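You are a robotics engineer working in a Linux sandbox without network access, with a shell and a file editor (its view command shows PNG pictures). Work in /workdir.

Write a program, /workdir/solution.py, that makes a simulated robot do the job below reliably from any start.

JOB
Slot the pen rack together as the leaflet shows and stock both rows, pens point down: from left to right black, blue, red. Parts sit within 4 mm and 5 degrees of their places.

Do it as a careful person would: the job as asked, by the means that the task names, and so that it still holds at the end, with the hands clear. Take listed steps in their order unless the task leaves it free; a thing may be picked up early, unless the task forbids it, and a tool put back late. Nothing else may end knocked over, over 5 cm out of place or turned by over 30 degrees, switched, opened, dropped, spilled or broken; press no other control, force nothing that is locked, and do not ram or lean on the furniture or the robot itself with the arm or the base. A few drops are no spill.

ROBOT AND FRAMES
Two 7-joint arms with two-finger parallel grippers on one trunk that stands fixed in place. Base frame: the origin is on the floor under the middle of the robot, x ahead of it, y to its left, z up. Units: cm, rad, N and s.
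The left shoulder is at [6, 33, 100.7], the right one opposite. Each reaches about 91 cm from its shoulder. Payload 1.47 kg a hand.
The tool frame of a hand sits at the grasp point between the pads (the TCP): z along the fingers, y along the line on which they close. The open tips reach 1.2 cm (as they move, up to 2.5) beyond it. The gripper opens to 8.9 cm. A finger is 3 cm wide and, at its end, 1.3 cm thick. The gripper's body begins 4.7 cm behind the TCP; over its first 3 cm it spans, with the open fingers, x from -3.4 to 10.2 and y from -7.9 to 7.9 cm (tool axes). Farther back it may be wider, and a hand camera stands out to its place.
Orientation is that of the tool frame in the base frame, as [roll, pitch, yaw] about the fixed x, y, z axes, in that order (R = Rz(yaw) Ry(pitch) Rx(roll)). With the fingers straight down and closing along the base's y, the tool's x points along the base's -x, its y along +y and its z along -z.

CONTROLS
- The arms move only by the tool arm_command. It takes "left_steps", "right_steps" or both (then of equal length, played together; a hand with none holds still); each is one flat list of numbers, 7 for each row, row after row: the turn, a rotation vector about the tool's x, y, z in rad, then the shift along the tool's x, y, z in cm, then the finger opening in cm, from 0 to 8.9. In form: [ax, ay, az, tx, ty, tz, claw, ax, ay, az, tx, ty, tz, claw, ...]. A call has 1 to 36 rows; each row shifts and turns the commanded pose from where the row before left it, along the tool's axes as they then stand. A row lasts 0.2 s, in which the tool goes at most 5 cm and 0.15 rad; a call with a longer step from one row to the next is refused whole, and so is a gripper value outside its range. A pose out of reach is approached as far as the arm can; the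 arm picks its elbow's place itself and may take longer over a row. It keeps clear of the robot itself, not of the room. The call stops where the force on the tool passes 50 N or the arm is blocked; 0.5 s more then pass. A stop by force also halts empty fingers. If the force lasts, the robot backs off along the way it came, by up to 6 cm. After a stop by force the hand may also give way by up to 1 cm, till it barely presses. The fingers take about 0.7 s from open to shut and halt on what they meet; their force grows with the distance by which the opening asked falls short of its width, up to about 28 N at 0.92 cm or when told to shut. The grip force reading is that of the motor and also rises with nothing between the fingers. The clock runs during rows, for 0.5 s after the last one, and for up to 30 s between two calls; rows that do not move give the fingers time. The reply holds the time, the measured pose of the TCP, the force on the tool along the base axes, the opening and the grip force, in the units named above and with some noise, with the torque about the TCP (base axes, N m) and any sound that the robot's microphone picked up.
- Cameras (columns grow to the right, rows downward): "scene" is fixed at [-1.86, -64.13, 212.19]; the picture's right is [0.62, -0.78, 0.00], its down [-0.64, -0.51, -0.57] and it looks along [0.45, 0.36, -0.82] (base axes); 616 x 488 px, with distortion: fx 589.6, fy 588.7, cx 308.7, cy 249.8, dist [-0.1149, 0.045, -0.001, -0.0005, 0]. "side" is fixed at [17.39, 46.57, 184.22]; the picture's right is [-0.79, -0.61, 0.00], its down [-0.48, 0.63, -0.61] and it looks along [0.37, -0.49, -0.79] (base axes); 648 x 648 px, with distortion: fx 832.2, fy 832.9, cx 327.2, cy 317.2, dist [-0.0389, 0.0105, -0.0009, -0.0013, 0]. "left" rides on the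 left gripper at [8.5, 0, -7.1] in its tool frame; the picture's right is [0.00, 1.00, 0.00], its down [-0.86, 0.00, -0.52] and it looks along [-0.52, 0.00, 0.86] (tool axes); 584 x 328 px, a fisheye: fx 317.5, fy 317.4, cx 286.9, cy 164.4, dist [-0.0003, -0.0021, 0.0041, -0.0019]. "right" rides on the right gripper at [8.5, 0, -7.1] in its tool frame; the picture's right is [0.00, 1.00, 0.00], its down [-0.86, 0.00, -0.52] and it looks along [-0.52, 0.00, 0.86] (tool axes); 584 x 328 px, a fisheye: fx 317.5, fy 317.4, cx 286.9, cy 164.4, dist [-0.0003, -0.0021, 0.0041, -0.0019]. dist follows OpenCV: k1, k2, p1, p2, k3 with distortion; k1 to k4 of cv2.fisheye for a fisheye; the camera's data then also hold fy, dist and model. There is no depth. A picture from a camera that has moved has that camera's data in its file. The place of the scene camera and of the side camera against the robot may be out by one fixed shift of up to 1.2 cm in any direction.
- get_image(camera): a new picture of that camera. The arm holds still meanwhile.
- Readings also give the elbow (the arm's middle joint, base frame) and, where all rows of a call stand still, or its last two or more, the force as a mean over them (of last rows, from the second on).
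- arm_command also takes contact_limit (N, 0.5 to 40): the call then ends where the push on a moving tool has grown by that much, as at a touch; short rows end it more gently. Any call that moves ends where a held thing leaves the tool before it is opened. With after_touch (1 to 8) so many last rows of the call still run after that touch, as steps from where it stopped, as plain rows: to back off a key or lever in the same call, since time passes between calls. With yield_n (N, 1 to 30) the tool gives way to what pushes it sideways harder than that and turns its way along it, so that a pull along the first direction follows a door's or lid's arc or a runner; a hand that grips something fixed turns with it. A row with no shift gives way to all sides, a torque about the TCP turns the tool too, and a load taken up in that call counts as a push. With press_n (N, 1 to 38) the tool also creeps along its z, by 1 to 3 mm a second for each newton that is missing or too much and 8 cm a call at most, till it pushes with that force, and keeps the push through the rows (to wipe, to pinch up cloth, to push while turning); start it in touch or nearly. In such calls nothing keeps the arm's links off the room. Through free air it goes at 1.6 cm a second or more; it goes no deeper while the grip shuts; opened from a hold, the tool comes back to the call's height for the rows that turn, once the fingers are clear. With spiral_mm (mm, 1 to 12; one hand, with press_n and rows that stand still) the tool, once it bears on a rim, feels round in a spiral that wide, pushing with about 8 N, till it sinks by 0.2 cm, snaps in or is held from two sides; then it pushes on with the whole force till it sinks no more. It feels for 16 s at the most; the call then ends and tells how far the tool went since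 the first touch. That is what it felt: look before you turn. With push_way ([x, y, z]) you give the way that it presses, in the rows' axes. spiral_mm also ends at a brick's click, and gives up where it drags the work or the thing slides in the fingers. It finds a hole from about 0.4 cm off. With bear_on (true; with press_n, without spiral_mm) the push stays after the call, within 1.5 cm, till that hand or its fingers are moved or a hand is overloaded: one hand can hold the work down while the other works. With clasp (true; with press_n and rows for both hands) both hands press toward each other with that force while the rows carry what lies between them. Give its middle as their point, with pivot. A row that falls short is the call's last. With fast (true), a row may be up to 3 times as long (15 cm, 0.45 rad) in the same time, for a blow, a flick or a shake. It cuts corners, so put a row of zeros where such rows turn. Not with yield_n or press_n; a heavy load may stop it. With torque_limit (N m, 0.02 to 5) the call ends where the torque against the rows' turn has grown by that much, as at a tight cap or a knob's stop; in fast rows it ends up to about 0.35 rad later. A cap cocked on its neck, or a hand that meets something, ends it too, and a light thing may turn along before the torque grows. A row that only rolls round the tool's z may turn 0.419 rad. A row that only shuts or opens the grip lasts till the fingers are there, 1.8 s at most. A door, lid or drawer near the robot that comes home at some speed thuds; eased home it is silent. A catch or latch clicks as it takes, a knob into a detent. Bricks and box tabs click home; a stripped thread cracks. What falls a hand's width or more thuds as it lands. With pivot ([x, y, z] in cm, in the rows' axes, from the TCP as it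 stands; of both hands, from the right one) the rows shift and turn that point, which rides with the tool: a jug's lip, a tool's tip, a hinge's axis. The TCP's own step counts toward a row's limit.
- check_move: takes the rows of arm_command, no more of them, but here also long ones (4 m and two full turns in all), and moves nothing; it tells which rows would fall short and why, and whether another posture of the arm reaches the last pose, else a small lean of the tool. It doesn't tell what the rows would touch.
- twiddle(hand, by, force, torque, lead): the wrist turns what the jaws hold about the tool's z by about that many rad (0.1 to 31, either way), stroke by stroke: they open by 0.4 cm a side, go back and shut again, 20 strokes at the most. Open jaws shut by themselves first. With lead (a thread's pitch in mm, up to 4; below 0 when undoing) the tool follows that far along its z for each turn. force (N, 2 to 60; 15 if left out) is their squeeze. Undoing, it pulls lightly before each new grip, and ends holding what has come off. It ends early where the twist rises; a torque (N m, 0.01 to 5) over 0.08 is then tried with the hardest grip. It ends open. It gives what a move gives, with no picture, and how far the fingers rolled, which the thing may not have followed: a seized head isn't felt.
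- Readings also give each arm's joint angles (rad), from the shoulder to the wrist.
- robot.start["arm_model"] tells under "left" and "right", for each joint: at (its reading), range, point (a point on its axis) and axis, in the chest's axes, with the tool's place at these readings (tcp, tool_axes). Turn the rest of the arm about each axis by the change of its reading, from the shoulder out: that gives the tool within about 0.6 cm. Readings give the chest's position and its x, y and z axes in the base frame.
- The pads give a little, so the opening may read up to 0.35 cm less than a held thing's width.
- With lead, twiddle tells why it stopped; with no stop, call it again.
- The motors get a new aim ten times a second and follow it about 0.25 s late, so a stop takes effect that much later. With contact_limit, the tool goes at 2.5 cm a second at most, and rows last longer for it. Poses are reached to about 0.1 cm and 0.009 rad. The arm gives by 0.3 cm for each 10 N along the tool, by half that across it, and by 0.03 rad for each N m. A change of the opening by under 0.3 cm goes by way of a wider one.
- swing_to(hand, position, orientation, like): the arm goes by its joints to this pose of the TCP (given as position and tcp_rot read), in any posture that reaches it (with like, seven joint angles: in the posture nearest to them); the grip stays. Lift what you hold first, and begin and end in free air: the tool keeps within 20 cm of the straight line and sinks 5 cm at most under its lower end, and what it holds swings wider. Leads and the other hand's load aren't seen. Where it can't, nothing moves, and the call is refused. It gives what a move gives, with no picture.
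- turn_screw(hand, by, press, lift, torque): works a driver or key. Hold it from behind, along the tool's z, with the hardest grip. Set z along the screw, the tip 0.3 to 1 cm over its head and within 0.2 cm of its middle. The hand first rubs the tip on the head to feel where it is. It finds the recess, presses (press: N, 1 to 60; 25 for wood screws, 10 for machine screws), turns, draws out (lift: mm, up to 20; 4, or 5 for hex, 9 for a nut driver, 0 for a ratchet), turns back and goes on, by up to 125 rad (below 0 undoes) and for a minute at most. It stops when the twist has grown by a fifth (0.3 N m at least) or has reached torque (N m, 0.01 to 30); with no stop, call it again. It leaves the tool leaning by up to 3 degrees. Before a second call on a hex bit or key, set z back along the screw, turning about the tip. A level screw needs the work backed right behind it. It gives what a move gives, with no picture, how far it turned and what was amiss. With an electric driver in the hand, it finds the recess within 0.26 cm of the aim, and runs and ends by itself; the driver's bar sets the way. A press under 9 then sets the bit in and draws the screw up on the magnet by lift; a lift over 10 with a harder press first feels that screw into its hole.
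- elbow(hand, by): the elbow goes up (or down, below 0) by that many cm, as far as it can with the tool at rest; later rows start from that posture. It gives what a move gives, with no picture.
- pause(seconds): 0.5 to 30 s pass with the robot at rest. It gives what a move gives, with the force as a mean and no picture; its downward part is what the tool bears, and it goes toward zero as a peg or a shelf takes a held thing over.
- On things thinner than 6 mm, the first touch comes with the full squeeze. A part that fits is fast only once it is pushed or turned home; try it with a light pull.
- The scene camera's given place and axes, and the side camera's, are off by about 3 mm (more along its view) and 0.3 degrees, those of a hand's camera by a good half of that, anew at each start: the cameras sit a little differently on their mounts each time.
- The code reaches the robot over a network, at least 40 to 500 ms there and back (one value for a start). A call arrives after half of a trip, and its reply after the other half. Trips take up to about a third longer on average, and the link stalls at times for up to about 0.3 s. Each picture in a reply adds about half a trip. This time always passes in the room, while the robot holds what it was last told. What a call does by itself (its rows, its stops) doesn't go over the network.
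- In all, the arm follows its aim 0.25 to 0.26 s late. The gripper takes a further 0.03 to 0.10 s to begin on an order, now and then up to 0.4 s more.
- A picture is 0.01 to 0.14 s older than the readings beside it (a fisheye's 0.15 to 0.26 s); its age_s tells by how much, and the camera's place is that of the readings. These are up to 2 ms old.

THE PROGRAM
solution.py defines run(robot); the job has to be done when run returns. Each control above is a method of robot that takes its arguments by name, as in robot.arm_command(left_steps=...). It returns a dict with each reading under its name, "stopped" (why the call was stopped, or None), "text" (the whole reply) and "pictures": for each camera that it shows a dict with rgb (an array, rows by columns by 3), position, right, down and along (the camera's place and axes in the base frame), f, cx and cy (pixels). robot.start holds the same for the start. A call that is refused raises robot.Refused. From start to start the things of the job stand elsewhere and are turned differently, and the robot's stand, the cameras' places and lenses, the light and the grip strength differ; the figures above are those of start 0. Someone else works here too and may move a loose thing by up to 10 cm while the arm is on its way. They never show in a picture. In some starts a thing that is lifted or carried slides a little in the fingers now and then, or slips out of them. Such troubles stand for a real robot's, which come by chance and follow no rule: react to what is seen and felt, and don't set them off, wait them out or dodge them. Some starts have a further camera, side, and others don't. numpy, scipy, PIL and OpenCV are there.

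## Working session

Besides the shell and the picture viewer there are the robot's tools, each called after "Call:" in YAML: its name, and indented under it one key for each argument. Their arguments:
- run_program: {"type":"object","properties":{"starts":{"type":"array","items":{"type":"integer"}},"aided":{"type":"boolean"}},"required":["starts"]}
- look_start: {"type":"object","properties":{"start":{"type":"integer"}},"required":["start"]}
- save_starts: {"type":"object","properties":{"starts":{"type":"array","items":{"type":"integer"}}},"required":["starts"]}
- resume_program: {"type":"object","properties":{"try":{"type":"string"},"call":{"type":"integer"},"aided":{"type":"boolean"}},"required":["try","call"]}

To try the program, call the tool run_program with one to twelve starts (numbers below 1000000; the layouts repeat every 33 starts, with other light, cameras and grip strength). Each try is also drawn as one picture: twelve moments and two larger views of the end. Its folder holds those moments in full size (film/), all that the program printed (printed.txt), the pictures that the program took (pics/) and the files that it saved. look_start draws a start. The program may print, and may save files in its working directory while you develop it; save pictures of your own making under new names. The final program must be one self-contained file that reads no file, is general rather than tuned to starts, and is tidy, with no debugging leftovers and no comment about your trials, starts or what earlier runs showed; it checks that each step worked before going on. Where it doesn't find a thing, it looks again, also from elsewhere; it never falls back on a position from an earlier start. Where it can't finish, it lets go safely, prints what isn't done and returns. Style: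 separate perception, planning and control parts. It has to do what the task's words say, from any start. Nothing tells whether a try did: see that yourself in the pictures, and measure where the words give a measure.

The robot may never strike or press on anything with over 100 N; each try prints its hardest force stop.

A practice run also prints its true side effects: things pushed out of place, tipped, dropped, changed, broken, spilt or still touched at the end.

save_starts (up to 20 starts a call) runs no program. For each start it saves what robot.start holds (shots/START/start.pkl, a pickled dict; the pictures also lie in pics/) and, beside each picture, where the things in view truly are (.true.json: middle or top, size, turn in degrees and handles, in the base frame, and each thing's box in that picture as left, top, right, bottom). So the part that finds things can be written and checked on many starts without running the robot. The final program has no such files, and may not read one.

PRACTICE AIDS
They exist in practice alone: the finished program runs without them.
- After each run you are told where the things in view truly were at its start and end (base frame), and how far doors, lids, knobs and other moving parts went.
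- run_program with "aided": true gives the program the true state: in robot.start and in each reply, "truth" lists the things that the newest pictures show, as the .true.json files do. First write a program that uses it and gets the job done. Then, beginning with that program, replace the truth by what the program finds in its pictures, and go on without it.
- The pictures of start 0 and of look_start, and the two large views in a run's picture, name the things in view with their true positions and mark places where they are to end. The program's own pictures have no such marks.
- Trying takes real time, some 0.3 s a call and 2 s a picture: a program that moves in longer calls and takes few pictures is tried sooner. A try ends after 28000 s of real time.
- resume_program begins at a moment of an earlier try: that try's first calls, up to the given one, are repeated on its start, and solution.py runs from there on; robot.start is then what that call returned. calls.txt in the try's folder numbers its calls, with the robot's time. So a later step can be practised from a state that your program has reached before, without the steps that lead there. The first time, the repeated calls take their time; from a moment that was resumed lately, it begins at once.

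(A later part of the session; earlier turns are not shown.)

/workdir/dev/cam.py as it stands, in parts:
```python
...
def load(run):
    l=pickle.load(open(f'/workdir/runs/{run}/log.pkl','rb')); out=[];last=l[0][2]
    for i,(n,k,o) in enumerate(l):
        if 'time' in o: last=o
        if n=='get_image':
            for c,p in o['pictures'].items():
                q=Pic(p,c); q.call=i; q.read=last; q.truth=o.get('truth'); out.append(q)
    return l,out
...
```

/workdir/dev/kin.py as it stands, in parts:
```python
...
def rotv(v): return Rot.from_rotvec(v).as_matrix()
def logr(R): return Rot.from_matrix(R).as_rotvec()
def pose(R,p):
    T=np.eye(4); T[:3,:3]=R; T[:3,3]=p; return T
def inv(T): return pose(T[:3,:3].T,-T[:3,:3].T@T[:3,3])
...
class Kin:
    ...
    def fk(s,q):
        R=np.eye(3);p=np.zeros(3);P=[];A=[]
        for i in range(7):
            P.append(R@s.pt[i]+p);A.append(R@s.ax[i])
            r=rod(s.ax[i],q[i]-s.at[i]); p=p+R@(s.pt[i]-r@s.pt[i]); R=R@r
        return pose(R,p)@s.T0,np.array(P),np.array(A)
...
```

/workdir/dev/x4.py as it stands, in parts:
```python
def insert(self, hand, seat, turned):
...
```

```bash
cd /workdir && cat dev/kin.py | head -60; grep -n "elbow(" dev/*.py | head; grep -h "leant on" runs/017_start4/notes.txt runs/026_start55/notes.txt | head -5 | cut -c1-260; ls runs/*/log.pkl | wc -l; cat src/10_geometry.py
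```

```text
import numpy as np
from scipy.spatial.transform import Rotation as Rot
def rotv(v): return Rot.from_rotvec(v).as_matrix()
def logr(R): return Rot.from_matrix(R).as_rotvec()
def pose(R,p):
    T=np.eye(4); T[:3,:3]=R; T[:3,3]=p; return T
def inv(T): return pose(T[:3,:3].T,-T[:3,:3].T@T[:3,3])
def unit(v): v=np.asarray(v,float); return v/np.linalg.norm(v)
def rod(a,t):
    K=np.array([[0,-a[2],a[1]],[a[2],0,-a[0]],[-a[1],a[0],0]])
    return np.eye(3)+np.sin(t)*K+(1-np.cos(t))*K@K
class Kin:
    def __init__(s,start,side):
        m=start['arm_model'][side]; c=np.array(start['chest position'])
        s.at=np.array(m['at']); s.rng=np.array(m['range']); s.pt=np.array(m['point'])+c
        s.ax=np.array([unit(a) for a in m['axis']])
        s.T0=pose(Rot.from_matrix(np.array(m['tool_axes']).T).as_matrix(),np.array(m['tcp'])+c)
    def fk(s,q):
        R=np.eye(3);p=np.zeros(3);P=[];A=[]
        for i in range(7):
            P.append(R@s.pt[i]+p);A.append(R@s.ax[i])
            r=rod(s.ax[i],q[i]-s.at[i]); p=p+R@(s.pt[i]-r@s.pt[i]); R=R@r
        return pose(R,p)@s.T0,np.array(P),np.array(A)
    def ik(s,T,q,it=150,pull=0.1):
        q=np.array(q,float)
        for k in range(it):
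            C,P,A=s.fk(q)
            e=np.r_[(T[:3,3]-C[:3,3])/30,logr(T[:3,:3]@C[:3,:3].T)]
            J=np.vstack([np.cross(A,C[:3,3]-P).T/30,A.T])
            Ji=J.T@np.linalg.inv(J@J.T+1e-3*np.eye(6))
            n=np.zeros(7); n[2]=-q[2]*pull*(k<it-30)
            dq=Ji@e+(np.eye(7)-Ji@J)@n
            dq*=min(1,0.3/max(1e-9,abs(dq).max()))
            q+=dq; q[3]=max(q[3],0.45)
            q[[0,2,4,6]]=(q[[0,2,4,6]]+np.pi)%(2*np.pi)-np.pi
            q[[1,3,5]]=np.clip(q[[1,3,5]],s.rng[[1,3,5],0],s.rng[[1,3,5],1])
        return q,np.linalg.norm(e[:3])*30,np.linalg.norm(e[3:])
CAM=pose(np.array([[0,1,0],[-.8561,0,-.5167],[-.5167,0,.8561]]).T,[8.53,0,-7.11])
def view(pos,target,down):
    z=unit(np.subtract(target,pos)); y=unit(down-z*np.dot(down,z)); x=np.cross(y,z)
    T=pose(np.c_[x,y,z],pos)@inv(CAM); T[:3,:3]=Rot.from_matrix(T[:3,:3]).as_matrix(); return T
def tool(p,z,x):
    z=unit(z); x=unit(x-z*np.dot(x,z)); return pose(np.c_[x,np.cross(z,x),z],p)
[72 135s] l arm_c {} [81.71 47.34 81.18] F [ 0.9 -0.3  0.4] gap 5.77 the left forearm leant on something, up to 21 N | stops so far: 1 | stopped in row 32 (left hand): the arm was blocked (forearm on something outside); the commanded pose is now the measured o
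[78 170s] l arm_c {'contact_limit': 3.0} [87.23 44.15 77.27] F [-0.2 -0.3 -0.4] gap 5.76 the left wrist leant on something, up to 13 N
[79 172s] l arm_c {'contact_limit': 8.0} [86.91 43.96 77.42] F [-0.6 -0.1 -0.9] gap 5.76 the left wrist leant on something, up to 13 N
97
# ======================================================================
# Geometry
# ======================================================================

X, Y, Z = np.eye(3)
RANDOM = np.random.default_rng(0)


def unit(v):
    v = np.asarray(v, float)
    return v / np.maximum(np.linalg.norm(v, axis=-1, keepdims=True), 1e-12)


def turn(vector):
    """Rotation matrix of a rotation vector."""
    angle = math.sqrt(vector[0] ** 2 + vector[1] ** 2 + vector[2] ** 2)
    if angle < 1e-12:
        return np.eye(3)
    x, y, z = vector[0] / angle, vector[1] / angle, vector[2] / angle
    k = np.array([[0, -z, y], [z, 0, -x], [-y, x, 0]])
    return np.eye(3) + math.sin(angle) * k + (1 - math.cos(angle)) * k @ k


def turn_vector(rotation):
    """Rotation vector of a rotation matrix."""
    skew = np.array([rotation[2, 1] - rotation[1, 2], rotation[0, 2] - rotation[2, 0],
                     rotation[1, 0] - rotation[0, 1]]) / 2
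    sine, cosine = math.sqrt(skew @ skew), (np.trace(rotation) - 1) / 2
    if cosine < -0.99:
        return Rotation.from_matrix(rotation).as_rotvec()
    return skew if sine < 1e-9 else skew * math.atan2(sine, cosine) / sine


def pose(rotation=None, position=(0, 0, 0)):
    result = np.eye(4)
    if rotation is not None:
        result[:3, :3] = rotation
    result[:3, 3] = position
    return result


def shift(x=0.0, y=0.0, z=0.0):
    return pose(None, (x, y, z))


def spin(axis, degrees):
    return pose(turn(np.asarray(axis, float) * math.radians(degrees)))


def inverse(frame):
    return pose(frame[:3, :3].T, -frame[:3, :3].T @ frame[:3, 3])


def squared(frame):
    """The frame with its rounding errors taken out."""
    left, _, right = np.linalg.svd(frame[:3, :3])
    return pose(left @ right, frame[:3, 3])


def moved(frame, offset):
    """The frame shifted along the base axes."""
    return pose(frame[:3, :3], frame[:3, 3] + offset)


def apply(frame, points):
    return np.asarray(points, float) @ frame[:3, :3].T + frame[:3, 3]


def as_frame(twist):
    """Small motion [shift, rotation vector] as a frame."""
    return pose(turn(twist[3:]), twist[:3])


def as_twist(frame):
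    return np.concatenate([frame[:3, 3], turn_vector(frame[:3, :3])])


def line(a, b, step, degrees):
    """Poses along the straight way from a to b, both included, at most a step and an angle apart."""
    twist = as_twist(inverse(a) @ b)
    count = max(1, math.ceil(max(np.linalg.norm(twist[:3]) / step, math.degrees(np.linalg.norm(twist[3:])) / degrees)))
    shares = np.linspace(0, 1, count + 1)[:, None]
    rotations = Rotation.from_rotvec(shares * twist[3:]).as_matrix()
    return a @ frames_from(rotations[..., 0], rotations[..., 2], shares * twist[:3])


def gap_between(a, b):
    """Distance in cm and angle in degrees between two poses."""
    twist = as_twist(inverse(a) @ b)
    return np.array([np.linalg.norm(twist[:3]), math.degrees(np.linalg.norm(twist[3:]))])


def angles_between(first, second):
    """Angles in degrees between each of a stack of poses and each of another."""
    return np.degrees(np.arccos(np.clip((np.einsum("aij,bij->ab", first[:, :3, :3], second[:, :3, :3]) - 1) / 2, -1, 1)))


def heading(vector):
    return math.degrees(math.atan2(vector[1], vector[0]))


def hand_pose(position, azimuth, tilt=0.0, roll=0.0):
    """Tool pose with the fingers down and the camera side toward the azimuth.

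    Tilt swings the fingers toward the camera side, roll swings them along the closing line.
    """
    return shift(*position) @ spin(Z, azimuth) @ spin(X, 180) @ spin(Y, tilt) @ spin(X, roll)


class Boxes:
    """A set of oriented boxes, for hiding edges and for clearance checks."""

    def __init__(self, frames=(), halves=()):
        self.frames = np.reshape(np.array(frames, float), (-1, 4, 4))
        self.halves = np.reshape(np.array(halves, float), (-1, 3))

    @classmethod
    def spanning(cls, *spans):
        """Axis-aligned boxes, each given as (x0, x1, y0, y1, z0, z1)."""
        spans = np.reshape(np.array(spans, float), (-1, 3, 2))
        return cls([shift(*middle) for middle in spans.mean(2)], abs(spans[..., 1] - spans[..., 0]) / 2)

    @classmethod
    def joined(cls, sets):
        sets = [cls()] + list(sets)
        return cls(np.concatenate([s.frames for s in sets]), np.concatenate([s.halves for s in sets]))

    def placed(self, frame):
        return Boxes(frame @ self.frames, self.halves)

    @property
    def middle(self):
        return np.average(self.frames[:, :3, 3], 0, self.halves.prod(1))

    @property
    def lowest(self):
        return (self.frames[:, 2, 3] - (abs(self.frames[:, 2, :3]) * self.halves).sum(1)).min()

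    def local(self, points):
        """Points in each box's axes: boxes by points by 3."""
        return (points[None] - self.frames[:, None, :3, 3]) @ self.frames[:, :3, :3]

    def holds(self, points):
        """Which points lie in a box."""
        return (abs(self.local(points)) <= self.halves[:, None]).all(2).any(0)

    def hides(self, points, eye, slack=0.04):
        """Which points have a box between them and the eye."""
        if not len(self.frames) or not len(points):
            return np.zeros(len(points), bool)
        start, end = self.local(points), self.local(eye[None])
        halves = self.halves[:, None] - slack
        outside = (abs(end) > halves).any(2)
        way = end - start
        way[abs(way) < 1e-9] = 1e-9
        low, high = (-halves - start) / way, (halves - start) / way
        enter, leave = np.minimum(low, high).max(2), np.maximum(low, high).min(2)
        return ((enter < leave) & (leave > 0) & (enter < 1) & outside).any(0)

    def distances(self, eye, rays):
        """How far each ray from the eye goes before it meets a box; boxes around the eye do not count."""
        result = np.full(rays.shape[:-1], np.inf)
        for frame, half, start in zip(self.frames, self.halves, self.local(eye[None])[:, 0]):
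            near = rays @ (frame[:3, 3] - eye) > math.sqrt(start @ start - half @ half) if start @ start > half @ half else result > 0
            way = rays[near] @ frame[:3, :3] + 1e-12
            enter, leave = ((-half * np.sign(way) - start) / way).max(1), ((half * np.sign(way) - start) / way).min(1)
            result[near] = np.minimum(result[near], np.where((enter < leave) & (enter > 0), enter, np.inf))
        return result

    def grown(self, margin):
        return Boxes(self.frames, self.halves + margin)

    def swept(self, way):
        """The boxes widened to cover a shift."""
        frames = self.frames.copy()
        frames[:, :3, 3] += way / 2
        return Boxes(frames, self.halves + abs(way @ self.frames[:, :3, :3]) / 2)

    def gaps(self, frames, halves, cap=3.5):
        """For boxes given as frames (..., 4, 4) and halves (..., 3): the room to this set, up to cap."""
        shape = frames.shape[:-2]
        frames, halves = frames.reshape(-1, 4, 4), np.broadcast_to(halves, shape + (3,)).reshape(-1, 3)
        result, back = np.full(len(frames), cap), self.frames[:, :3, :3].transpose(0, 2, 1)
        reach = np.linalg.norm(halves, axis=1) + cap
        for first in range(0, len(frames), 400):
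            centres = back @ frames[first:first + 400, :3, 3].T - back @ self.frames[:, :3, 3:]
            excess = np.maximum(abs(centres) - self.halves[..., None], 0)
            mine, near = np.nonzero((excess * excess).sum(1) < reach[first:first + 400] ** 2)
            rotations = np.ascontiguousarray((back[mine] @ frames[first + near, :3, :3]).transpose(1, 2, 0))
            np.minimum.at(result, first + near, separation(rotations, centres[mine, :, near].T, self.halves[mine].T, halves[first + near].T))
        return result.reshape(shape)


def separation(r, t, a, b):
    """Widest gap along a separating axis between pairs of boxes; below 0 they overlap.

    The second box is turned by r and shifted by t against the first, a and b are their halves, and the last axis counts the pairs.
    """
    size, t, a, b = abs(r), np.ascontiguousarray(t)[:, None], np.ascontiguousarray(a)[:, None], np.ascontiguousarray(b)[None]
    faces_a = abs(t) - a - (size * b).sum(1, keepdims=True)
    faces_b = abs((r * t).sum(0, keepdims=True)) - b - (size * a).sum(0, keepdims=True)
    i, j = [1, 2, 0], [2, 0, 1]
    edges = (abs(t[j] * r[i] - t[i] * r[j]) - a[i] * size[j] - a[j] * size[i]
             - b[:, i] * size[:, j] - b[:, j] * size[:, i] - 1e-4) / np.sqrt(1.0001 - r * r)
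    return np.maximum(np.maximum(faces_a.max((0, 1)), faces_b.max((0, 1))), edges.max((0, 1)))


def frames_from(x_axes, z_axes, positions):
    """A stack of poses from stacks of axes and positions."""
    frames = np.zeros((len(positions), 4, 4))
    frames[:, :3] = np.stack([x_axes, np.cross(z_axes, x_axes), z_axes, positions], -1)
    frames[:, 3, 3] = 1
    return frames


def dot(a, b):
    return (a * b).sum(-1, keepdims=True)
```

```bash
cd /workdir && cat > /tmp/ex.py <<'E'
import pickle,glob,numpy as np
from multiprocessing import Pool
def f(p):
    L=pickle.load(open(p,'rb'))
    out=[]
    for n,k,o in L:
        out.append((n,k,{a:b for a,b in o.items() if a not in('pictures','truth')}))
    return p.split('/')[1],out
if __name__=='__main__':
    with Pool(4) as P: D=dict(P.map(f,sorted(glob.glob('runs/03[2-9]*/log.pkl'))))
    pickle.dump(D,open('/workdir/cases/motions.pkl','wb')); print(len(D))
E
python3 /tmp/ex.py; nproc; free -g | head -2
```

```text
22
2
               total        used        free      shared  buff/cache   available
Mem:               3           0           1           0           2           3
```

```bash
cd /workdir && cat > dev/elbows.py <<'E'
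"""How near the elbows come to the furniture, and whether least joint motion predicts their drift."""
import pickle,sys,re,numpy as np
sys.path.insert(0,'/workdir/dev')
from kin import *
np.set_printoptions(precision=2,suppress=True,linewidth=200)
D=pickle.load(open('/workdir/cases/motions.pkl','rb'))
def base(run):
    for l in open(f'/workdir/runs/{run}/notes.txt'):
        if 'stand base' in l: return [float(v) for v in re.findall(r'-?\d+\.\d*',l.split('array')[1])[:2]]
rates=[];near=[]
for run,L in D.items():
    x,y=base(run); lo=np.array([[-10,y+52,0],[-10,y-120,0]]); hi=np.array([[x-13,y+120,101],[x-20,y-75,101]])
    last={}; mins={'left':(99,0),'right':(99,0)}
    for i,(n,k,o) in enumerate(L):
        if 'left_elbow' not in o: continue
        for s in('left','right'):
            e=np.array(o[s+'_elbow']); d=np.linalg.norm(np.maximum(np.maximum(lo-e,e-hi),0),axis=1).min()
            if d<mins[s][0]: mins[s]=(round(d,1),i,e)
            if s+'_steps' in k and s in last:
                rows=len(k[s+'_steps'])//7; rates.append((np.linalg.norm(e-last[s][0])/rows,(last[s][1]-d)/rows,rows,run,i,s,last[s][1],d)); near.append(d)
            last[s]=(e,d)
    print(run,mins)
near=np.array(near); print([ (t,int((near<t).sum())) for t in(10,12,14,16,18,20,22,25)],len(near))
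for r in sorted(rates,key=lambda r:-r[0])[:12]: print(r)
print()
for r in sorted(rates,key=lambda r:-r[1])[:12]: print(r)
E
python3 dev/elbows.py
```

```text
032_start108 {'left': (np.float64(26.9), 460, array([ 30.08,  41.65, 115.82])), 'right': (np.float64(32.9), 365, array([ 26.14, -37.54, 121.91]))}
032_start30 {'left': (np.float64(28.7), 46, array([ 30.49,  30.52, 117.26])), 'right': (np.float64(29.6), 37, array([ 30.77, -45.3 , 111.86]))}
032_start37 {'left': (np.float64(16.6), 99, array([ 34.02,  42.69, 104.21])), 'right': (np.float64(29.7), 329, array([ 30.18, -42.2 , 115.66]))}
032_start39 {'left': (np.float64(27.4), 265, array([  0.31,  48.01, 126.06])), 'right': (np.float64(26.7), 435, array([  2.48, -52.42, 122.72]))}
032_start41 {'left': (np.float64(19.0), 583, array([ 25.97,  46.05, 118.26])), 'right': (np.float64(31.5), 37, array([ 30.25, -44.32, 113.85]))}
032_start42 {'left': (np.float64(22.1), 0, array([  5.16,  54.51, 120.97])), 'right': (np.float64(31.5), 373, array([ 25.99, -39.09, 121.5 ]))}
032_start47 {'left': (np.float64(22.8), 232, array([ 27.  ,  41.24, 119.95])), 'right': (np.float64(27.9), 37, array([ 31.  , -46.62, 109.89]))}
032_start48 {'left': (np.float64(26.0), 314, array([ 26.85,  38.02, 121.45])), 'right': (np.float64(31.7), 37, array([ 30.63, -43.85, 113.66]))}
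032_start54 {'left': (np.float64(18.9), 26, array([ 30.24,  38.61, 116.84])), 'right': (np.float64(26.6), 77, array([ 28.59, -51.82, 105.35]))}
032_start72 {'left': (np.float64(19.9), 561, array([ 26.57,  47.05, 116.94])), 'right': (np.float64(33.9), 393, array([ 32.28, -37.06, 114.74]))}
033_start110 {'left': (np.float64(19.3), 239, array([ 28.43,  37.98, 119.36])), 'right': (np.float64(43.1), 38, array([ 20.98, -45.96, 122.93]))}
033_start111 {'left': (np.float64(27.1), 290, array([ 29.19,  38.25, 118.4 ])), 'right': (np.float64(25.9), 37, array([ 32.53, -43.5 , 109.49]))}
033_start112 {'left': (np.float64(24.9), 485, array([ 27.84,  33.94, 120.82])), 'right': (np.float64(40.7), 37, array([ 19.74, -44.54, 124.26]))}
033_start113 {'left': (np.float64(25.8), 247, array([ 28.38,  36.76, 120.07])), 'right': (np.float64(28.7), 37, array([ 30.65, -45.98, 111.15]))}
033_start114 {'left': (np.float64(27.6), 373, array([ -0.49,  45.41, 127.26])), 'right': (np.float64(29.6), 37, array([ 30.87, -45.24, 111.22]))}
033_start115 {'left': (np.float64(11.2), 263, array([ 32.65,  40.44, 111.59])), 'right': (np.float64(39.7), 455, array([ 32.27, -44.21, 109.18]))}
033_start116 {'left': (np.float64(31.8), 512, array([ 20.15,  43.  , 124.84])), 'right': (np.float64(23.9), 37, array([ 34.1 , -40.1 , 107.96]))}
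033_start117 {'left': (np.float64(25.6), 238, array([ 31.56,  33.34, 116.13])), 'right': (np.float64(33.9), 37, array([ 22.73, -46.01, 121.61]))}
033_start118 {'left': (np.float64(23.8), 26, array([ 28.64,  34.79, 120.15])), 'right': (np.float64(40.1), 38, array([ 20.36, -45.11, 123.85]))}
033_start119 {'left': (np.float64(28.1), 509, array([ 30.81,  36.29, 117.53])), 'right': (np.float64(28.5), 37, array([ 31.73, -41.69, 112.16]))}
033_start120 {'left': (np.float64(8.3), 537, array([ 27.89,  51.23, 109.32])), 'right': (np.float64(32.7), 77, array([ 32.13, -45.76, 106.9 ]))}
033_start121 {'left': (np.float64(14.8), 104, array([ 32.96,  44.73, 105.01])), 'right': (np.float64(30.7), 38, array([ 33.9 , -38.56, 109.68]))}
[(10, 7), (12, 15), (14, 18), (16, 24), (18, 30), (20, 51), (22, 87), (25, 146)] 6129
(np.float64(3.851731124190942), np.float64(-1.6735079418264185), 7, '033_start111', 294, 'left', np.float64(27.087591255037797), np.float64(38.802146847822726))
(np.float64(3.482271672342639), np.float64(-2.205529014508894), 10, '033_start120', 57, 'right', np.float64(38.052607006616505), np.float64(60.107897151705444))
(np.float64(3.308587591684985), np.float64(-0.387320679813839), 9, '032_start41', 287, 'left', np.float64(33.1869989604363), np.float64(36.67288507876085))
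(np.float64(3.2339567147780213), np.float64(-1.0781446402338437), 11, '033_start119', 516, 'left', np.float64(28.12122685801599), np.float64(39.98081790058827))
(np.float64(3.1519259580291474), np.float64(-1.3463848831203877), 14, '033_start120', 554, 'left', np.float64(22.760000000000005), np.float64(41.60938836368543))
(np.float64(3.1342338776804772), np.float64(0.7874362472457357), 10, '033_start115', 424, 'right', np.float64(57.81639386886734), np.float64(49.94203139640998))
(np.float64(3.1282859524026896), np.float64(0.6243756709488195), 10, '032_start41', 60, 'left', np.float64(36.67106352425575), np.float64(30.427306814767554))
(np.float64(3.1065611570066056), np.float64(0.1444963374412159), 9, '033_start119', 46, 'left', np.float64(38.506441019652804), np.float64(37.20597398268186))
(np.float64(3.098930321224159), np.float64(0.1669598890472233), 9, '033_start111', 46, 'left', np.float64(38.24801694205858), np.float64(36.74537794063357))
(np.float64(3.077159241898281), np.float64(-0.3654470890844614), 10, '032_start108', 427, 'left', np.float64(35.990701576935116), np.float64(39.64517246777973))
(np.float64(3.002611826023767), np.float64(1.217924975994751), 12, '032_start54', 304, 'right', np.float64(54.55832567079016), np.float64(39.94322595885315))
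(np.float64(3.0007540533820642), np.float64(-2.593439798726854), 15, '032_start54', 81, 'right', np.float64(26.67180158894409), np.float64(65.5733985698469))

(np.float64(2.369883670375217), np.float64(2.229727687703284), 12, '032_start47', 37, 'right', np.float64(54.67971561740241), np.float64(27.922983364963))
(np.float64(2.324774929368911), np.float64(2.1804715715827787), 12, '033_start111', 37, 'right', np.float64(52.08553925995198), np.float64(25.919880400958636))
(np.float64(2.249993402768106), np.float64(2.0417636371937338), 8, '033_start112', 37, 'right', np.float64(57.06813909704784), np.float64(40.73402999949797))
(np.float64(2.066563375189222), np.float64(2.006514817136795), 14, '032_start30', 37, 'right', np.float64(57.65790492204864), np.float64(29.56669748213351))
(np.float64(2.5774721394726625), np.float64(1.9658785093476), 17, '032_start39', 435, 'right', np.float64(60.13249537479714), np.float64(26.712560715887943))
(np.float64(2.102723086547115), np.float64(1.948323130854746), 13, '033_start114', 37, 'right', np.float64(54.88156429986302), np.float64(29.553363598751325))
(np.float64(2.1358386202075867), np.float64(1.943851760061682), 11, '033_start117', 37, 'right', np.float64(55.31780364403489), np.float64(33.935434283356386))
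(np.float64(2.008614730627722), np.float64(1.8742533942190465), 13, '032_start41', 37, 'right', np.float64(55.865454441899956), np.float64(31.50016031705235))
(np.float64(2.001447553070604), np.float64(1.8600350552035738), 13, '032_start48', 37, 'right', np.float64(55.91506773670225), np.float64(31.73461201905579))
(np.float64(2.5007663669113516), np.float64(1.8054176960135777), 16, '032_start47', 494, 'right', np.float64(62.40498858264458), np.float64(33.518305446427334))
(np.float64(1.898686863481062), np.float64(1.8015847674264904), 12, '033_start113', 37, 'right', np.float64(50.360878665885096), np.float64(28.74186145676721))
(np.float64(2.017422034842156), np.float64(1.80133922057969), 12, '033_start120', 37, 'right', np.float64(58.912282250817604), np.float64(37.29621160386132))
```

```bash
cd /workdir && cat > dev/drift.py <<'E'
import pickle,sys,numpy as np
sys.path.insert(0,'/workdir/dev')
from kin import *
np.set_printoptions(precision=2,suppress=True,linewidth=200)
D=pickle.load(open('/workdir/cases/motions.pkl','rb'))
cases=[]
for run,L in D.items():
    K={s:Kin(L[0][2],s) for s in('left','right')}; q={}
    for i,(n,k,o) in enumerate(L):
        if 'left_elbow' not in o: continue
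        for s in K:
            q1=np.array(o[s+'_joint angles'])
            if s+'_steps' in k and not o['stopped']: cases.append((run,i,s,K[s],q[s],np.reshape(k[s+'_steps'],(-1,7)),q1,np.array(o[s+'_elbow'])))
            q[s]=q1
def jac(K,q):
    C,P,A=K.fk(q); return C,P,np.vstack([np.cross(A,C[:3,3]-P).T/30,A.T])
def sim(K,q,rows,W=np.ones(7),null=None,sub=2):
    q=q.copy(); T=K.fk(q)[0]
    for r in rows:
        T0=T
        for j in range(1,sub+1):
            T=T0@pose(rotv(r[:3]*j/sub),r[3:6]*j/sub)
            for it in range(2):
                C,P,J=jac(K,q); e=np.r_[(T[:3,3]-C[:3,3])/30,logr(T[:3,:3]@C[:3,:3].T)]
                Ji=(W[:,None]*J.T)@np.linalg.inv(J@(W[:,None]*J.T)+1e-4*np.eye(6))
                q+=Ji@e
                if null and it==0: q+=(np.eye(7)-Ji@J)@null(q)/sub
    return q
if __name__=='__main__':
    big=[c for c in cases if np.abs(c[6]-c[4]).max()>0.5]; print(len(cases),len(big))
    rng=np.random.default_rng(0); S=[big[i] for i in rng.choice(len(big),200,replace=False)]+[c for c in big if c[0]=='033_start120' and c[1] in(496,537)]
    E=[]
    for run,i,s,K,q0,rows,q1,e in S:
        q=sim(K,q0,rows); E.append(np.linalg.norm(K.fk(q)[1][3]-K.fk(q1)[1][3]))
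        if E[-1]>8 or run=='033_start120': print(run,i,s,len(rows),round(E[-1],1),q0,q,q1)
    print(np.percentile(E,[25,50,75,90,95,99]))
    # at rest: does the elbow creep?
    rest=[c for c in cases if np.abs(c[5][:,:6]).max()<1e-6]
    print(len(rest),np.percentile([np.abs(c[6]-c[4]).max() for c in rest],[50,90,99,100]))
E
OMP_NUM_THREADS=1 python3 dev/drift.py
```

```text
5804 1904
033_start120 336 right 11 0.1 [ 0.42  0.61  0.16  1.35 -0.32  0.91  0.71] [ 0.14  0.55  0.09  1.39 -0.39  1.34 -0.01] [ 0.15  0.55  0.08  1.4  -0.39  1.34 -0.02]
033_start120 371 right 15 0.1 [ 0.35  0.67  0.2   1.15 -0.21  1.19  0.56] [-0.09 -0.39 -0.12  2.02 -0.05  1.51 -0.2 ] [-0.09 -0.39 -0.13  2.02 -0.05  1.51 -0.21]
033_start120 506 right 10 0.2 [-0.08 -0.07  0.02  2.04  0.78  0.53 -1.04] [-0.33 -0.39  0.06  2.01  0.02  1.52 -0.27] [-0.31 -0.39  0.05  2.01  0.01  1.52 -0.27]
033_start120 384 left 11 0.2 [ 0.86  1.02 -0.2   0.83 -0.15  0.76  0.57] [ 0.93  0.59 -0.38  1.44 -0.24  0.66  0.81] [ 0.92  0.59 -0.37  1.43 -0.25  0.67  0.81]
033_start120 467 left 36 0.5 [-0.08  0.59  0.19  1.85  1.4   0.99 -1.41] [-0.07 -0.42  0.54  2.63  1.51  0.57  2.2 ] [-0.03 -0.41  0.51  2.63  1.49  0.55  2.22]
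032_start47 437 left 18 39.9 [-0.55 -0.4   0.23  2.01  0.09  1.52 -0.34] [-0.75 -1.51  1.7   2.19  0.48  0.56  0.98] [ 0.58  0.44  0.65  2.1  -1.55  1.46  2.16]
033_start120 303 right 8 0.1 [-0.48  0.55  0.39  1.64  0.61  0.86 -0.41] [-0.1   0.48  0.16  1.66 -0.01  0.66 -0.18] [-0.09  0.47  0.15  1.66 -0.01  0.66 -0.18]
033_start120 373 left 15 0.1 [ 0.42 -0.03  0.21  2.31 -1.48  0.4  -0.6 ] [ 0.31  0.85  0.55  1.29 -0.03  0.54 -0.69] [ 0.3   0.85  0.55  1.29 -0.04  0.55 -0.68]
033_start120 37 right 12 0.1 [ 0.46  0.48  0.29  1.68 -0.7   0.82 -0.43] [-0.52  1.07  1.03  1.33  0.24  1.13 -1.89] [-0.52  1.06  1.03  1.34  0.24  1.12 -1.89]
033_start120 1 left 14 4.6 [-0.48  0.13 -0.26  1.68  0.04  1.33  2.39] [-0.11 -0.12  0.16  1.76  0.02  1.5   3.19] [-1.03 -0.22  0.96  1.75  0.18  1.52  3.06]
033_start120 557 left 36 3.6 [-1.94 -0.97  2.37  1.04  0.01  1.29  0.94] [-1.93 -0.52  2.8   1.77 -1.09  0.92 -2.1 ] [-1.7  -0.59  2.5   1.78 -0.93  0.81 -2.17]
033_start120 531 right 35 0.3 [-0.18 -0.1   0.75  2.46 -1.12  0.27 -2.29] [-0.72 -0.41  0.35  2.01  0.14  1.52 -0.4 ] [-0.74 -0.41  0.38  2.    0.14  1.54 -0.4 ]
033_start120 539 left 13 0.1 [-0.88  1.25  1.47  1.79 -0.39  0.63 -0.72] [-1.61  0.12  2.    1.88 -0.46  0.89  0.55] [-1.59  0.12  1.97  1.89 -0.43  0.88  0.53]
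033_start120 393 right 15 0.1 [-0.12  0.63 -0.04  1.46  1.25  1.39 -0.43] [ 0.09  0.04 -0.12  1.99  1.02  0.84  1.39] [ 0.07  0.04 -0.11  2.    1.03  0.84  1.38]
[0.09 0.17 0.29 0.46 0.76 4.56]
804 [0.   0.01 0.02 0.03]
```

```bash
cd /workdir && grep -n -v "measure" runs/033_start121/notes.txt | sed -n '45,125p' | cut -c1-200; cat dev/rp.py dev/smoke.py
```

```text
45:[39 87s] calib [65.93  7.   74.03 -0.01 -0.01  0.09] 0.94 [ 0.15 -0.   -0.25 -0.45  0.02 -0.04] [-0.27 -0.06  0.05  0.14  0.19 -0.23]
46:[41 94s] trim [ 0.01  0.04 -0.05] [0.09 0.   0.  ]
47:[41 94s] r travel 2 [  41.01  -41.96  110.95 -179.91    0.      0.  ] q [-2.56  0.5   2.52  2.   -0.28  1.56  0.03]
48:[42 98s] swung [-0.27 -0.38  0.01  2.01  0.01  1.52 -0.26]
49:[44 103s] trim [ 0.   -0.02  0.09] [ 0.07  0.09 -0.17]
50:[44 103s] l travel 1 [ 71.3   37.09  94.59 171.03 -11.52  -0.11] q [-0.14  0.51  0.03  1.46  0.2   0.99 -0.23]
51:[47 111s] trim [-0.03 -0.01 -0.11] [-0.07 -0.19 -0.08]
52:[47 111s] l travel 2 [  66.64   32.03   91.6  -152.52    8.31  145.7 ] q [ 0.01  0.73 -0.26  1.19  0.6   1.54  2.18]
53:[48 111s] slot side panel [ 69.76  30.09  74.54  -0.07   0.27 -68.47] 385 468 0.81
54:[48 111s] slot header [73.92 31.76 74.54  0.09  3.58 21.52] 392 510 0.76
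55:[48 111s] slot side panel [ 65.55  28.47  74.54  -0.09  -0.09 111.38] 333 456 0.72
57:[50 126s] trim [-0.04 -0.05  0.07] [ 0.09  0.11 -0.11]
58:[50 126s] l travel 1 [  40.96   41.95  111.07 -179.91    0.11   -0.11] q [ 0.03 -0.39 -0.22  2.   -0.09  1.52 -0.17]
59:[52 133s] trim [-0.    0.11 -0.06] [-0.06  0.01  0.13]
60:[52 133s] r travel 1 [ 57.07 -11.06  92.04 156.93 -31.8  110.24] q [ 0.3   0.16 -0.04  2.13  0.97  0.68 -2.27]
61:[55 139s] trim [ 0.02 -0.12 -0.  ] [-0.14 -0.07 -0.09]
62:[55 139s] r travel 2 [  63.98  -11.84   92.63 -161.8   -14.21   61.76] q [ 0.33  0.62 -0.17  1.33  0.5   1.34 -1.09]
63:[56 139s] pen red [59.26 -5.43 74.65  0.24 -0.01 -2.53] 343 454 0.75
64:[56 139s] pen black [59.05 -9.65 74.7   0.11  0.38 -2.53] 288 411 0.69
65:[56 139s] pen blue [ 58.81 -13.88  74.63  -0.28   0.31  -2.53] 220 300 0.72
66:[56 139s] pen blue [64.06 -5.65 74.65  0.1  -0.06 -2.53] 356 467 0.75
67:[56 139s] pen red [63.83 -9.86 74.6   0.14  0.01 -2.53] 248 371 0.66
68:[56 139s] pen black [ 63.65 -14.08  74.59   0.09   0.01  -2.53] 218 295 0.73
70:[56 139s] later [84.15  3.99 75.47 -0.04  0.11 -2.32] -inf
71:[58 150s] trim [-0.13 -0.05 -0.08] [-0.03 -0.11 -0.23]
72:[58 150s] r travel 2 [ 40.87 -42.05 110.92 179.97  -0.11  -0.23] q [ 0.22 -0.42 -0.36  2.01 -0.14  1.52 -0.1 ]
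73:[59 151s] swung [-0.24 -0.38 -0.01  2.01 -0.    1.51 -0.25]
74:[59 151s] pick hole plate left 0.85 [ -0.22   0.     2.39 180.   -37.5    0.  ] 5.74 True None
75:[61 156s] trim [0.02 0.11 0.12] [ 0.02 -0.01  0.1 ]
76:[61 156s] l travel 1 [  80.9     7.85   93.01 -161.92  -17.19  -64.4 ] q [ 0.29  0.94  0.07  0.9  -0.09  0.87 -0.71]
78:[65 160s] trim [ 0.1  -0.02 -0.07] [ 0.03  0.09 -0.14]
79:[65 160s] l travel 1 [  84.03    3.93   80.27 -179.97  -37.41   -2.29] q [ 0.54  1.23 -0.31  0.87  0.02  0.45  0.46]
81:[67 163s] trim [0.04 0.02 0.01] [ 0.05  0.09 -0.22]
82:[68 164s] trim [-0.   -0.06  0.01] [0.09 0.09 0.33]
83:[69 166s] trim [ 0.01 -0.06  0.01] [0.05 0.09 0.29]
84:[70 168s] l arm_c {'contact_limit': 3.0} [83.96  3.99 77.81] F [ 0.2 -0.8 -0.4] gap 5.99 
85:[70 168s] at [ 0.01 -0.05  0.01 -0.05  0.2  -0.03] False
86:[71 170s] gripped 5.76 [ 0.7 -0.2  0.4] [ 0.04 -0.03 -0.03 -0.05  0.2  -0.03]
88:[75 188s] trim [-0.12  0.02 -0.18] [ 0.14 -0.4   0.  ]
89:[75 188s] l travel 3 [ 66.81  56.23  81.57 179.51 -39.02  80.39] q [ 0.54  0.95 -0.93  1.73  0.1   0.52  1.26]
91:[77 191s] l arm_c {'contact_limit': 3.0} [67.02 56.22 77.31] F [ 0.6 -0.4 -0.5] gap 5.76 
92:[78 194s] l arm_c {'contact_limit': 3.0} [67.03 56.23 76.7 ] F [0.3 0.4 0.3] gap 5.76 stopped in row 9 (left hand): the force on the tool changed by as much as was asked; the commanded pose now lie
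93:[78 194s] laid [67.07 56.48 74.31  0.02  0.32 80.11]
95:[82 199s] later [77.96  4.22 75.46 -0.01  0.04 -2.23] -1.1
96:[84 209s] trim [ 0.06  0.05 -0.04] [-0.32  0.   -0.06]
97:[84 209s] l travel 2 [ 41.06  42.05 110.96 179.68   0.    -0.06] q [ 1.04 -0.73 -0.84  1.97 -0.52  1.69  0.28]
98:[85 211s] swung [-0.24 -0.38 -0.01  2.01 -0.01  1.52 -0.25]
99:[85 211s] pick hole plate left 1.1 [  0.04   0.     2.37 180.   -27.5    0.  ] 5.74 True None
100:[87 216s] trim [-0.12 -0.04 -0.1 ] [ 0.07 -0.08  0.04]
101:[87 216s] l travel 1 [  70.17    1.19   91.35 -179.68  -34.09    7.1 ] q [ 0.33  0.63  0.26  1.5  -0.84  0.69  1.21]
103:[91 220s] trim [ 0.02 -0.04  0.16] [ 0.03  0.02 -0.16]
104:[91 220s] l travel 2 [  78.03    4.17   80.5  -179.97  -27.5    -2.29] q [ 0.21  1.03  0.32  1.14 -0.72  0.63  0.79]
106:[93 222s] trim [ 0.08  0.06 -0.02] [ 0.07  0.02 -0.15]
107:[94 224s] trim [ 0.05 -0.02 -0.02] [0.07 0.03 0.37]
108:[95 225s] trim [-0.05  0.01 -0.03] [0.07 0.03 0.37]
109:[96 227s] l arm_c {'contact_limit': 3.0} [78.04  4.18 77.75] F [-0.1 -0.7  0. ] gap 5.94 
110:[96 227s] at [-0.    0.01  0.06 -0.01 -0.03  0.16] False
111:[97 229s] gripped 5.77 [ 0.7 -0.8  1.9] [-0.03 -0.   -0.   -0.08  0.14  0.16]
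113:[101 244s] trim [ 0.01 -0.04 -0.07] [-0.2   0.04  0.06]
114:[101 244s] l travel 3 [  84.5    43.94   81.59 -179.91  -28.19  -20.  ] q [-0.53  1.2   0.7   0.96 -0.51  0.72 -0.39]
116:[103 247s] l arm_c {'contact_limit': 3.0} [84.49 43.99 77.17] F [-0.3  0.2 -0.7] gap 5.77 
117:[104 250s] l arm_c {'contact_limit': 3.0} [84.48 44.02 76.61] F [-0.3  0.   0.6] gap 5.77 stopped in row 9 (left hand): the force on the tool changed by as much as was asked; the commanded pose no
118:[104 250s] laid [ 84.51  43.98  74.28  -0.29   0.14 -19.86]
120:[108 255s] later [ 84.47  43.98  74.25  -0.04   0.   -19.81] 0.98
121:[108 255s] later [66.96 56.5  74.27 -0.01  0.01 80.2 ] 0.94
122:[108 255s] TROUBLE there is no free way for the arm
123:[112 265s] trim [ 0.04  0.03 -0.04] [ 0.08  0.13 -0.13]
124:[112 265s] r travel 1 [  60.34  -21.44  109.44 -179.91  -24.87   -0.17] q [-0.09 -0.07  0.32  1.9  -0.1   0.89  0.29]
125:[115 268s] trim [ 0.09 -0.02  0.09] [-0.09 -0.5  -0.23]
126:[115 268s] r travel 1 [ 65.95 -32.87 108.58 179.56 -48.41  25.1 ] q [-0.07 -0.04  0.01  2.05  0.84  0.49 -1.12]
141:[116 268s] later [ 84.48  43.97  74.25  -0.03   0.   -19.87] 0.98
142:[116 268s] later [66.96 56.5  74.27 -0.01  0.01 80.2 ] 0.94
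143:[118 278s] trim [ 0.04 -0.2   0.04] [-0.09  0.23  0.  ]
144:[118 278s] r travel 1 [ 41.04 -42.2  111.04 179.91   0.23   0.  ] q [-0.31 -0.38  0.04  2.    0.01  1.52 -0.27]
145:[118 278s] TROUBLE there is no free way for the arm
146:[122 285s] trim [-0.02  0.16  0.03] [0.24 0.31 0.23]
147:[122 285s] r travel 1 [  63.62  -21.2   108.47 -179.74  -24.69    0.11] q [-0.12  0.05  0.36  1.8  -0.14  0.88  0.3 ]
148:[125 288s] trim [-0.07 -0.15  0.1 ] [-0.08 -0.24 -0.21]
149:[125 288s] r travel 1 [ 67.32 -30.34 109.1  179.74 -48.19  24.98] q [-0.22 -0.    0.22  2.01  0.78  0.46 -1.03]
164:[126 288s] later [ 84.48  43.97  74.26  -0.05   0.   -19.99] 0.98
165:[126 288s] later [66.96 56.5  74.27 -0.01  0.01 80.2 ] 0.94
"""rp(run,call): replay a try with its own solution.py; returns its globals (G['JOB'] is the job)."""
import os
def rp(run,call):
    s=open(f'/workdir/runs/{run}/solution.py').read(); os.environ['DUMP']='/tmp'
    s=s[:s.index("REPLAY=()")]+f"REPLAY=('/workdir/runs/{run}/log.pkl',{call})\n"+open('/workdir/dev/tail.py').read()
    G={'__name__':'x'}; exec(compile(s,'s','exec'),G); G['NOTES']=open(os.devnull,'w'); ji=G['Job'].__init__
    def init(j,r): G['JOB']=j; ji(j,r)
    G['Job'].__init__=init; G['run'](None,G['REPLAY']); return G
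"""smoke.py RUN CALL: current sources against an old log, as far as the calls agree"""
import os,sys,glob
src=''.join(open(f).read().rstrip('\n')+'\n\n\n' for f in sorted(glob.glob('/workdir/src/*.py'))); os.environ['DUMP']='/tmp'
s=src+f"REPLAY=('/workdir/runs/{sys.argv[1]}/log.pkl',{sys.argv[2]})\n"+open('/workdir/dev/tail.py').read()
G={'__name__':'x'}; exec(compile(s,'s','exec'),G); G['run'](None,G['REPLAY'])
```

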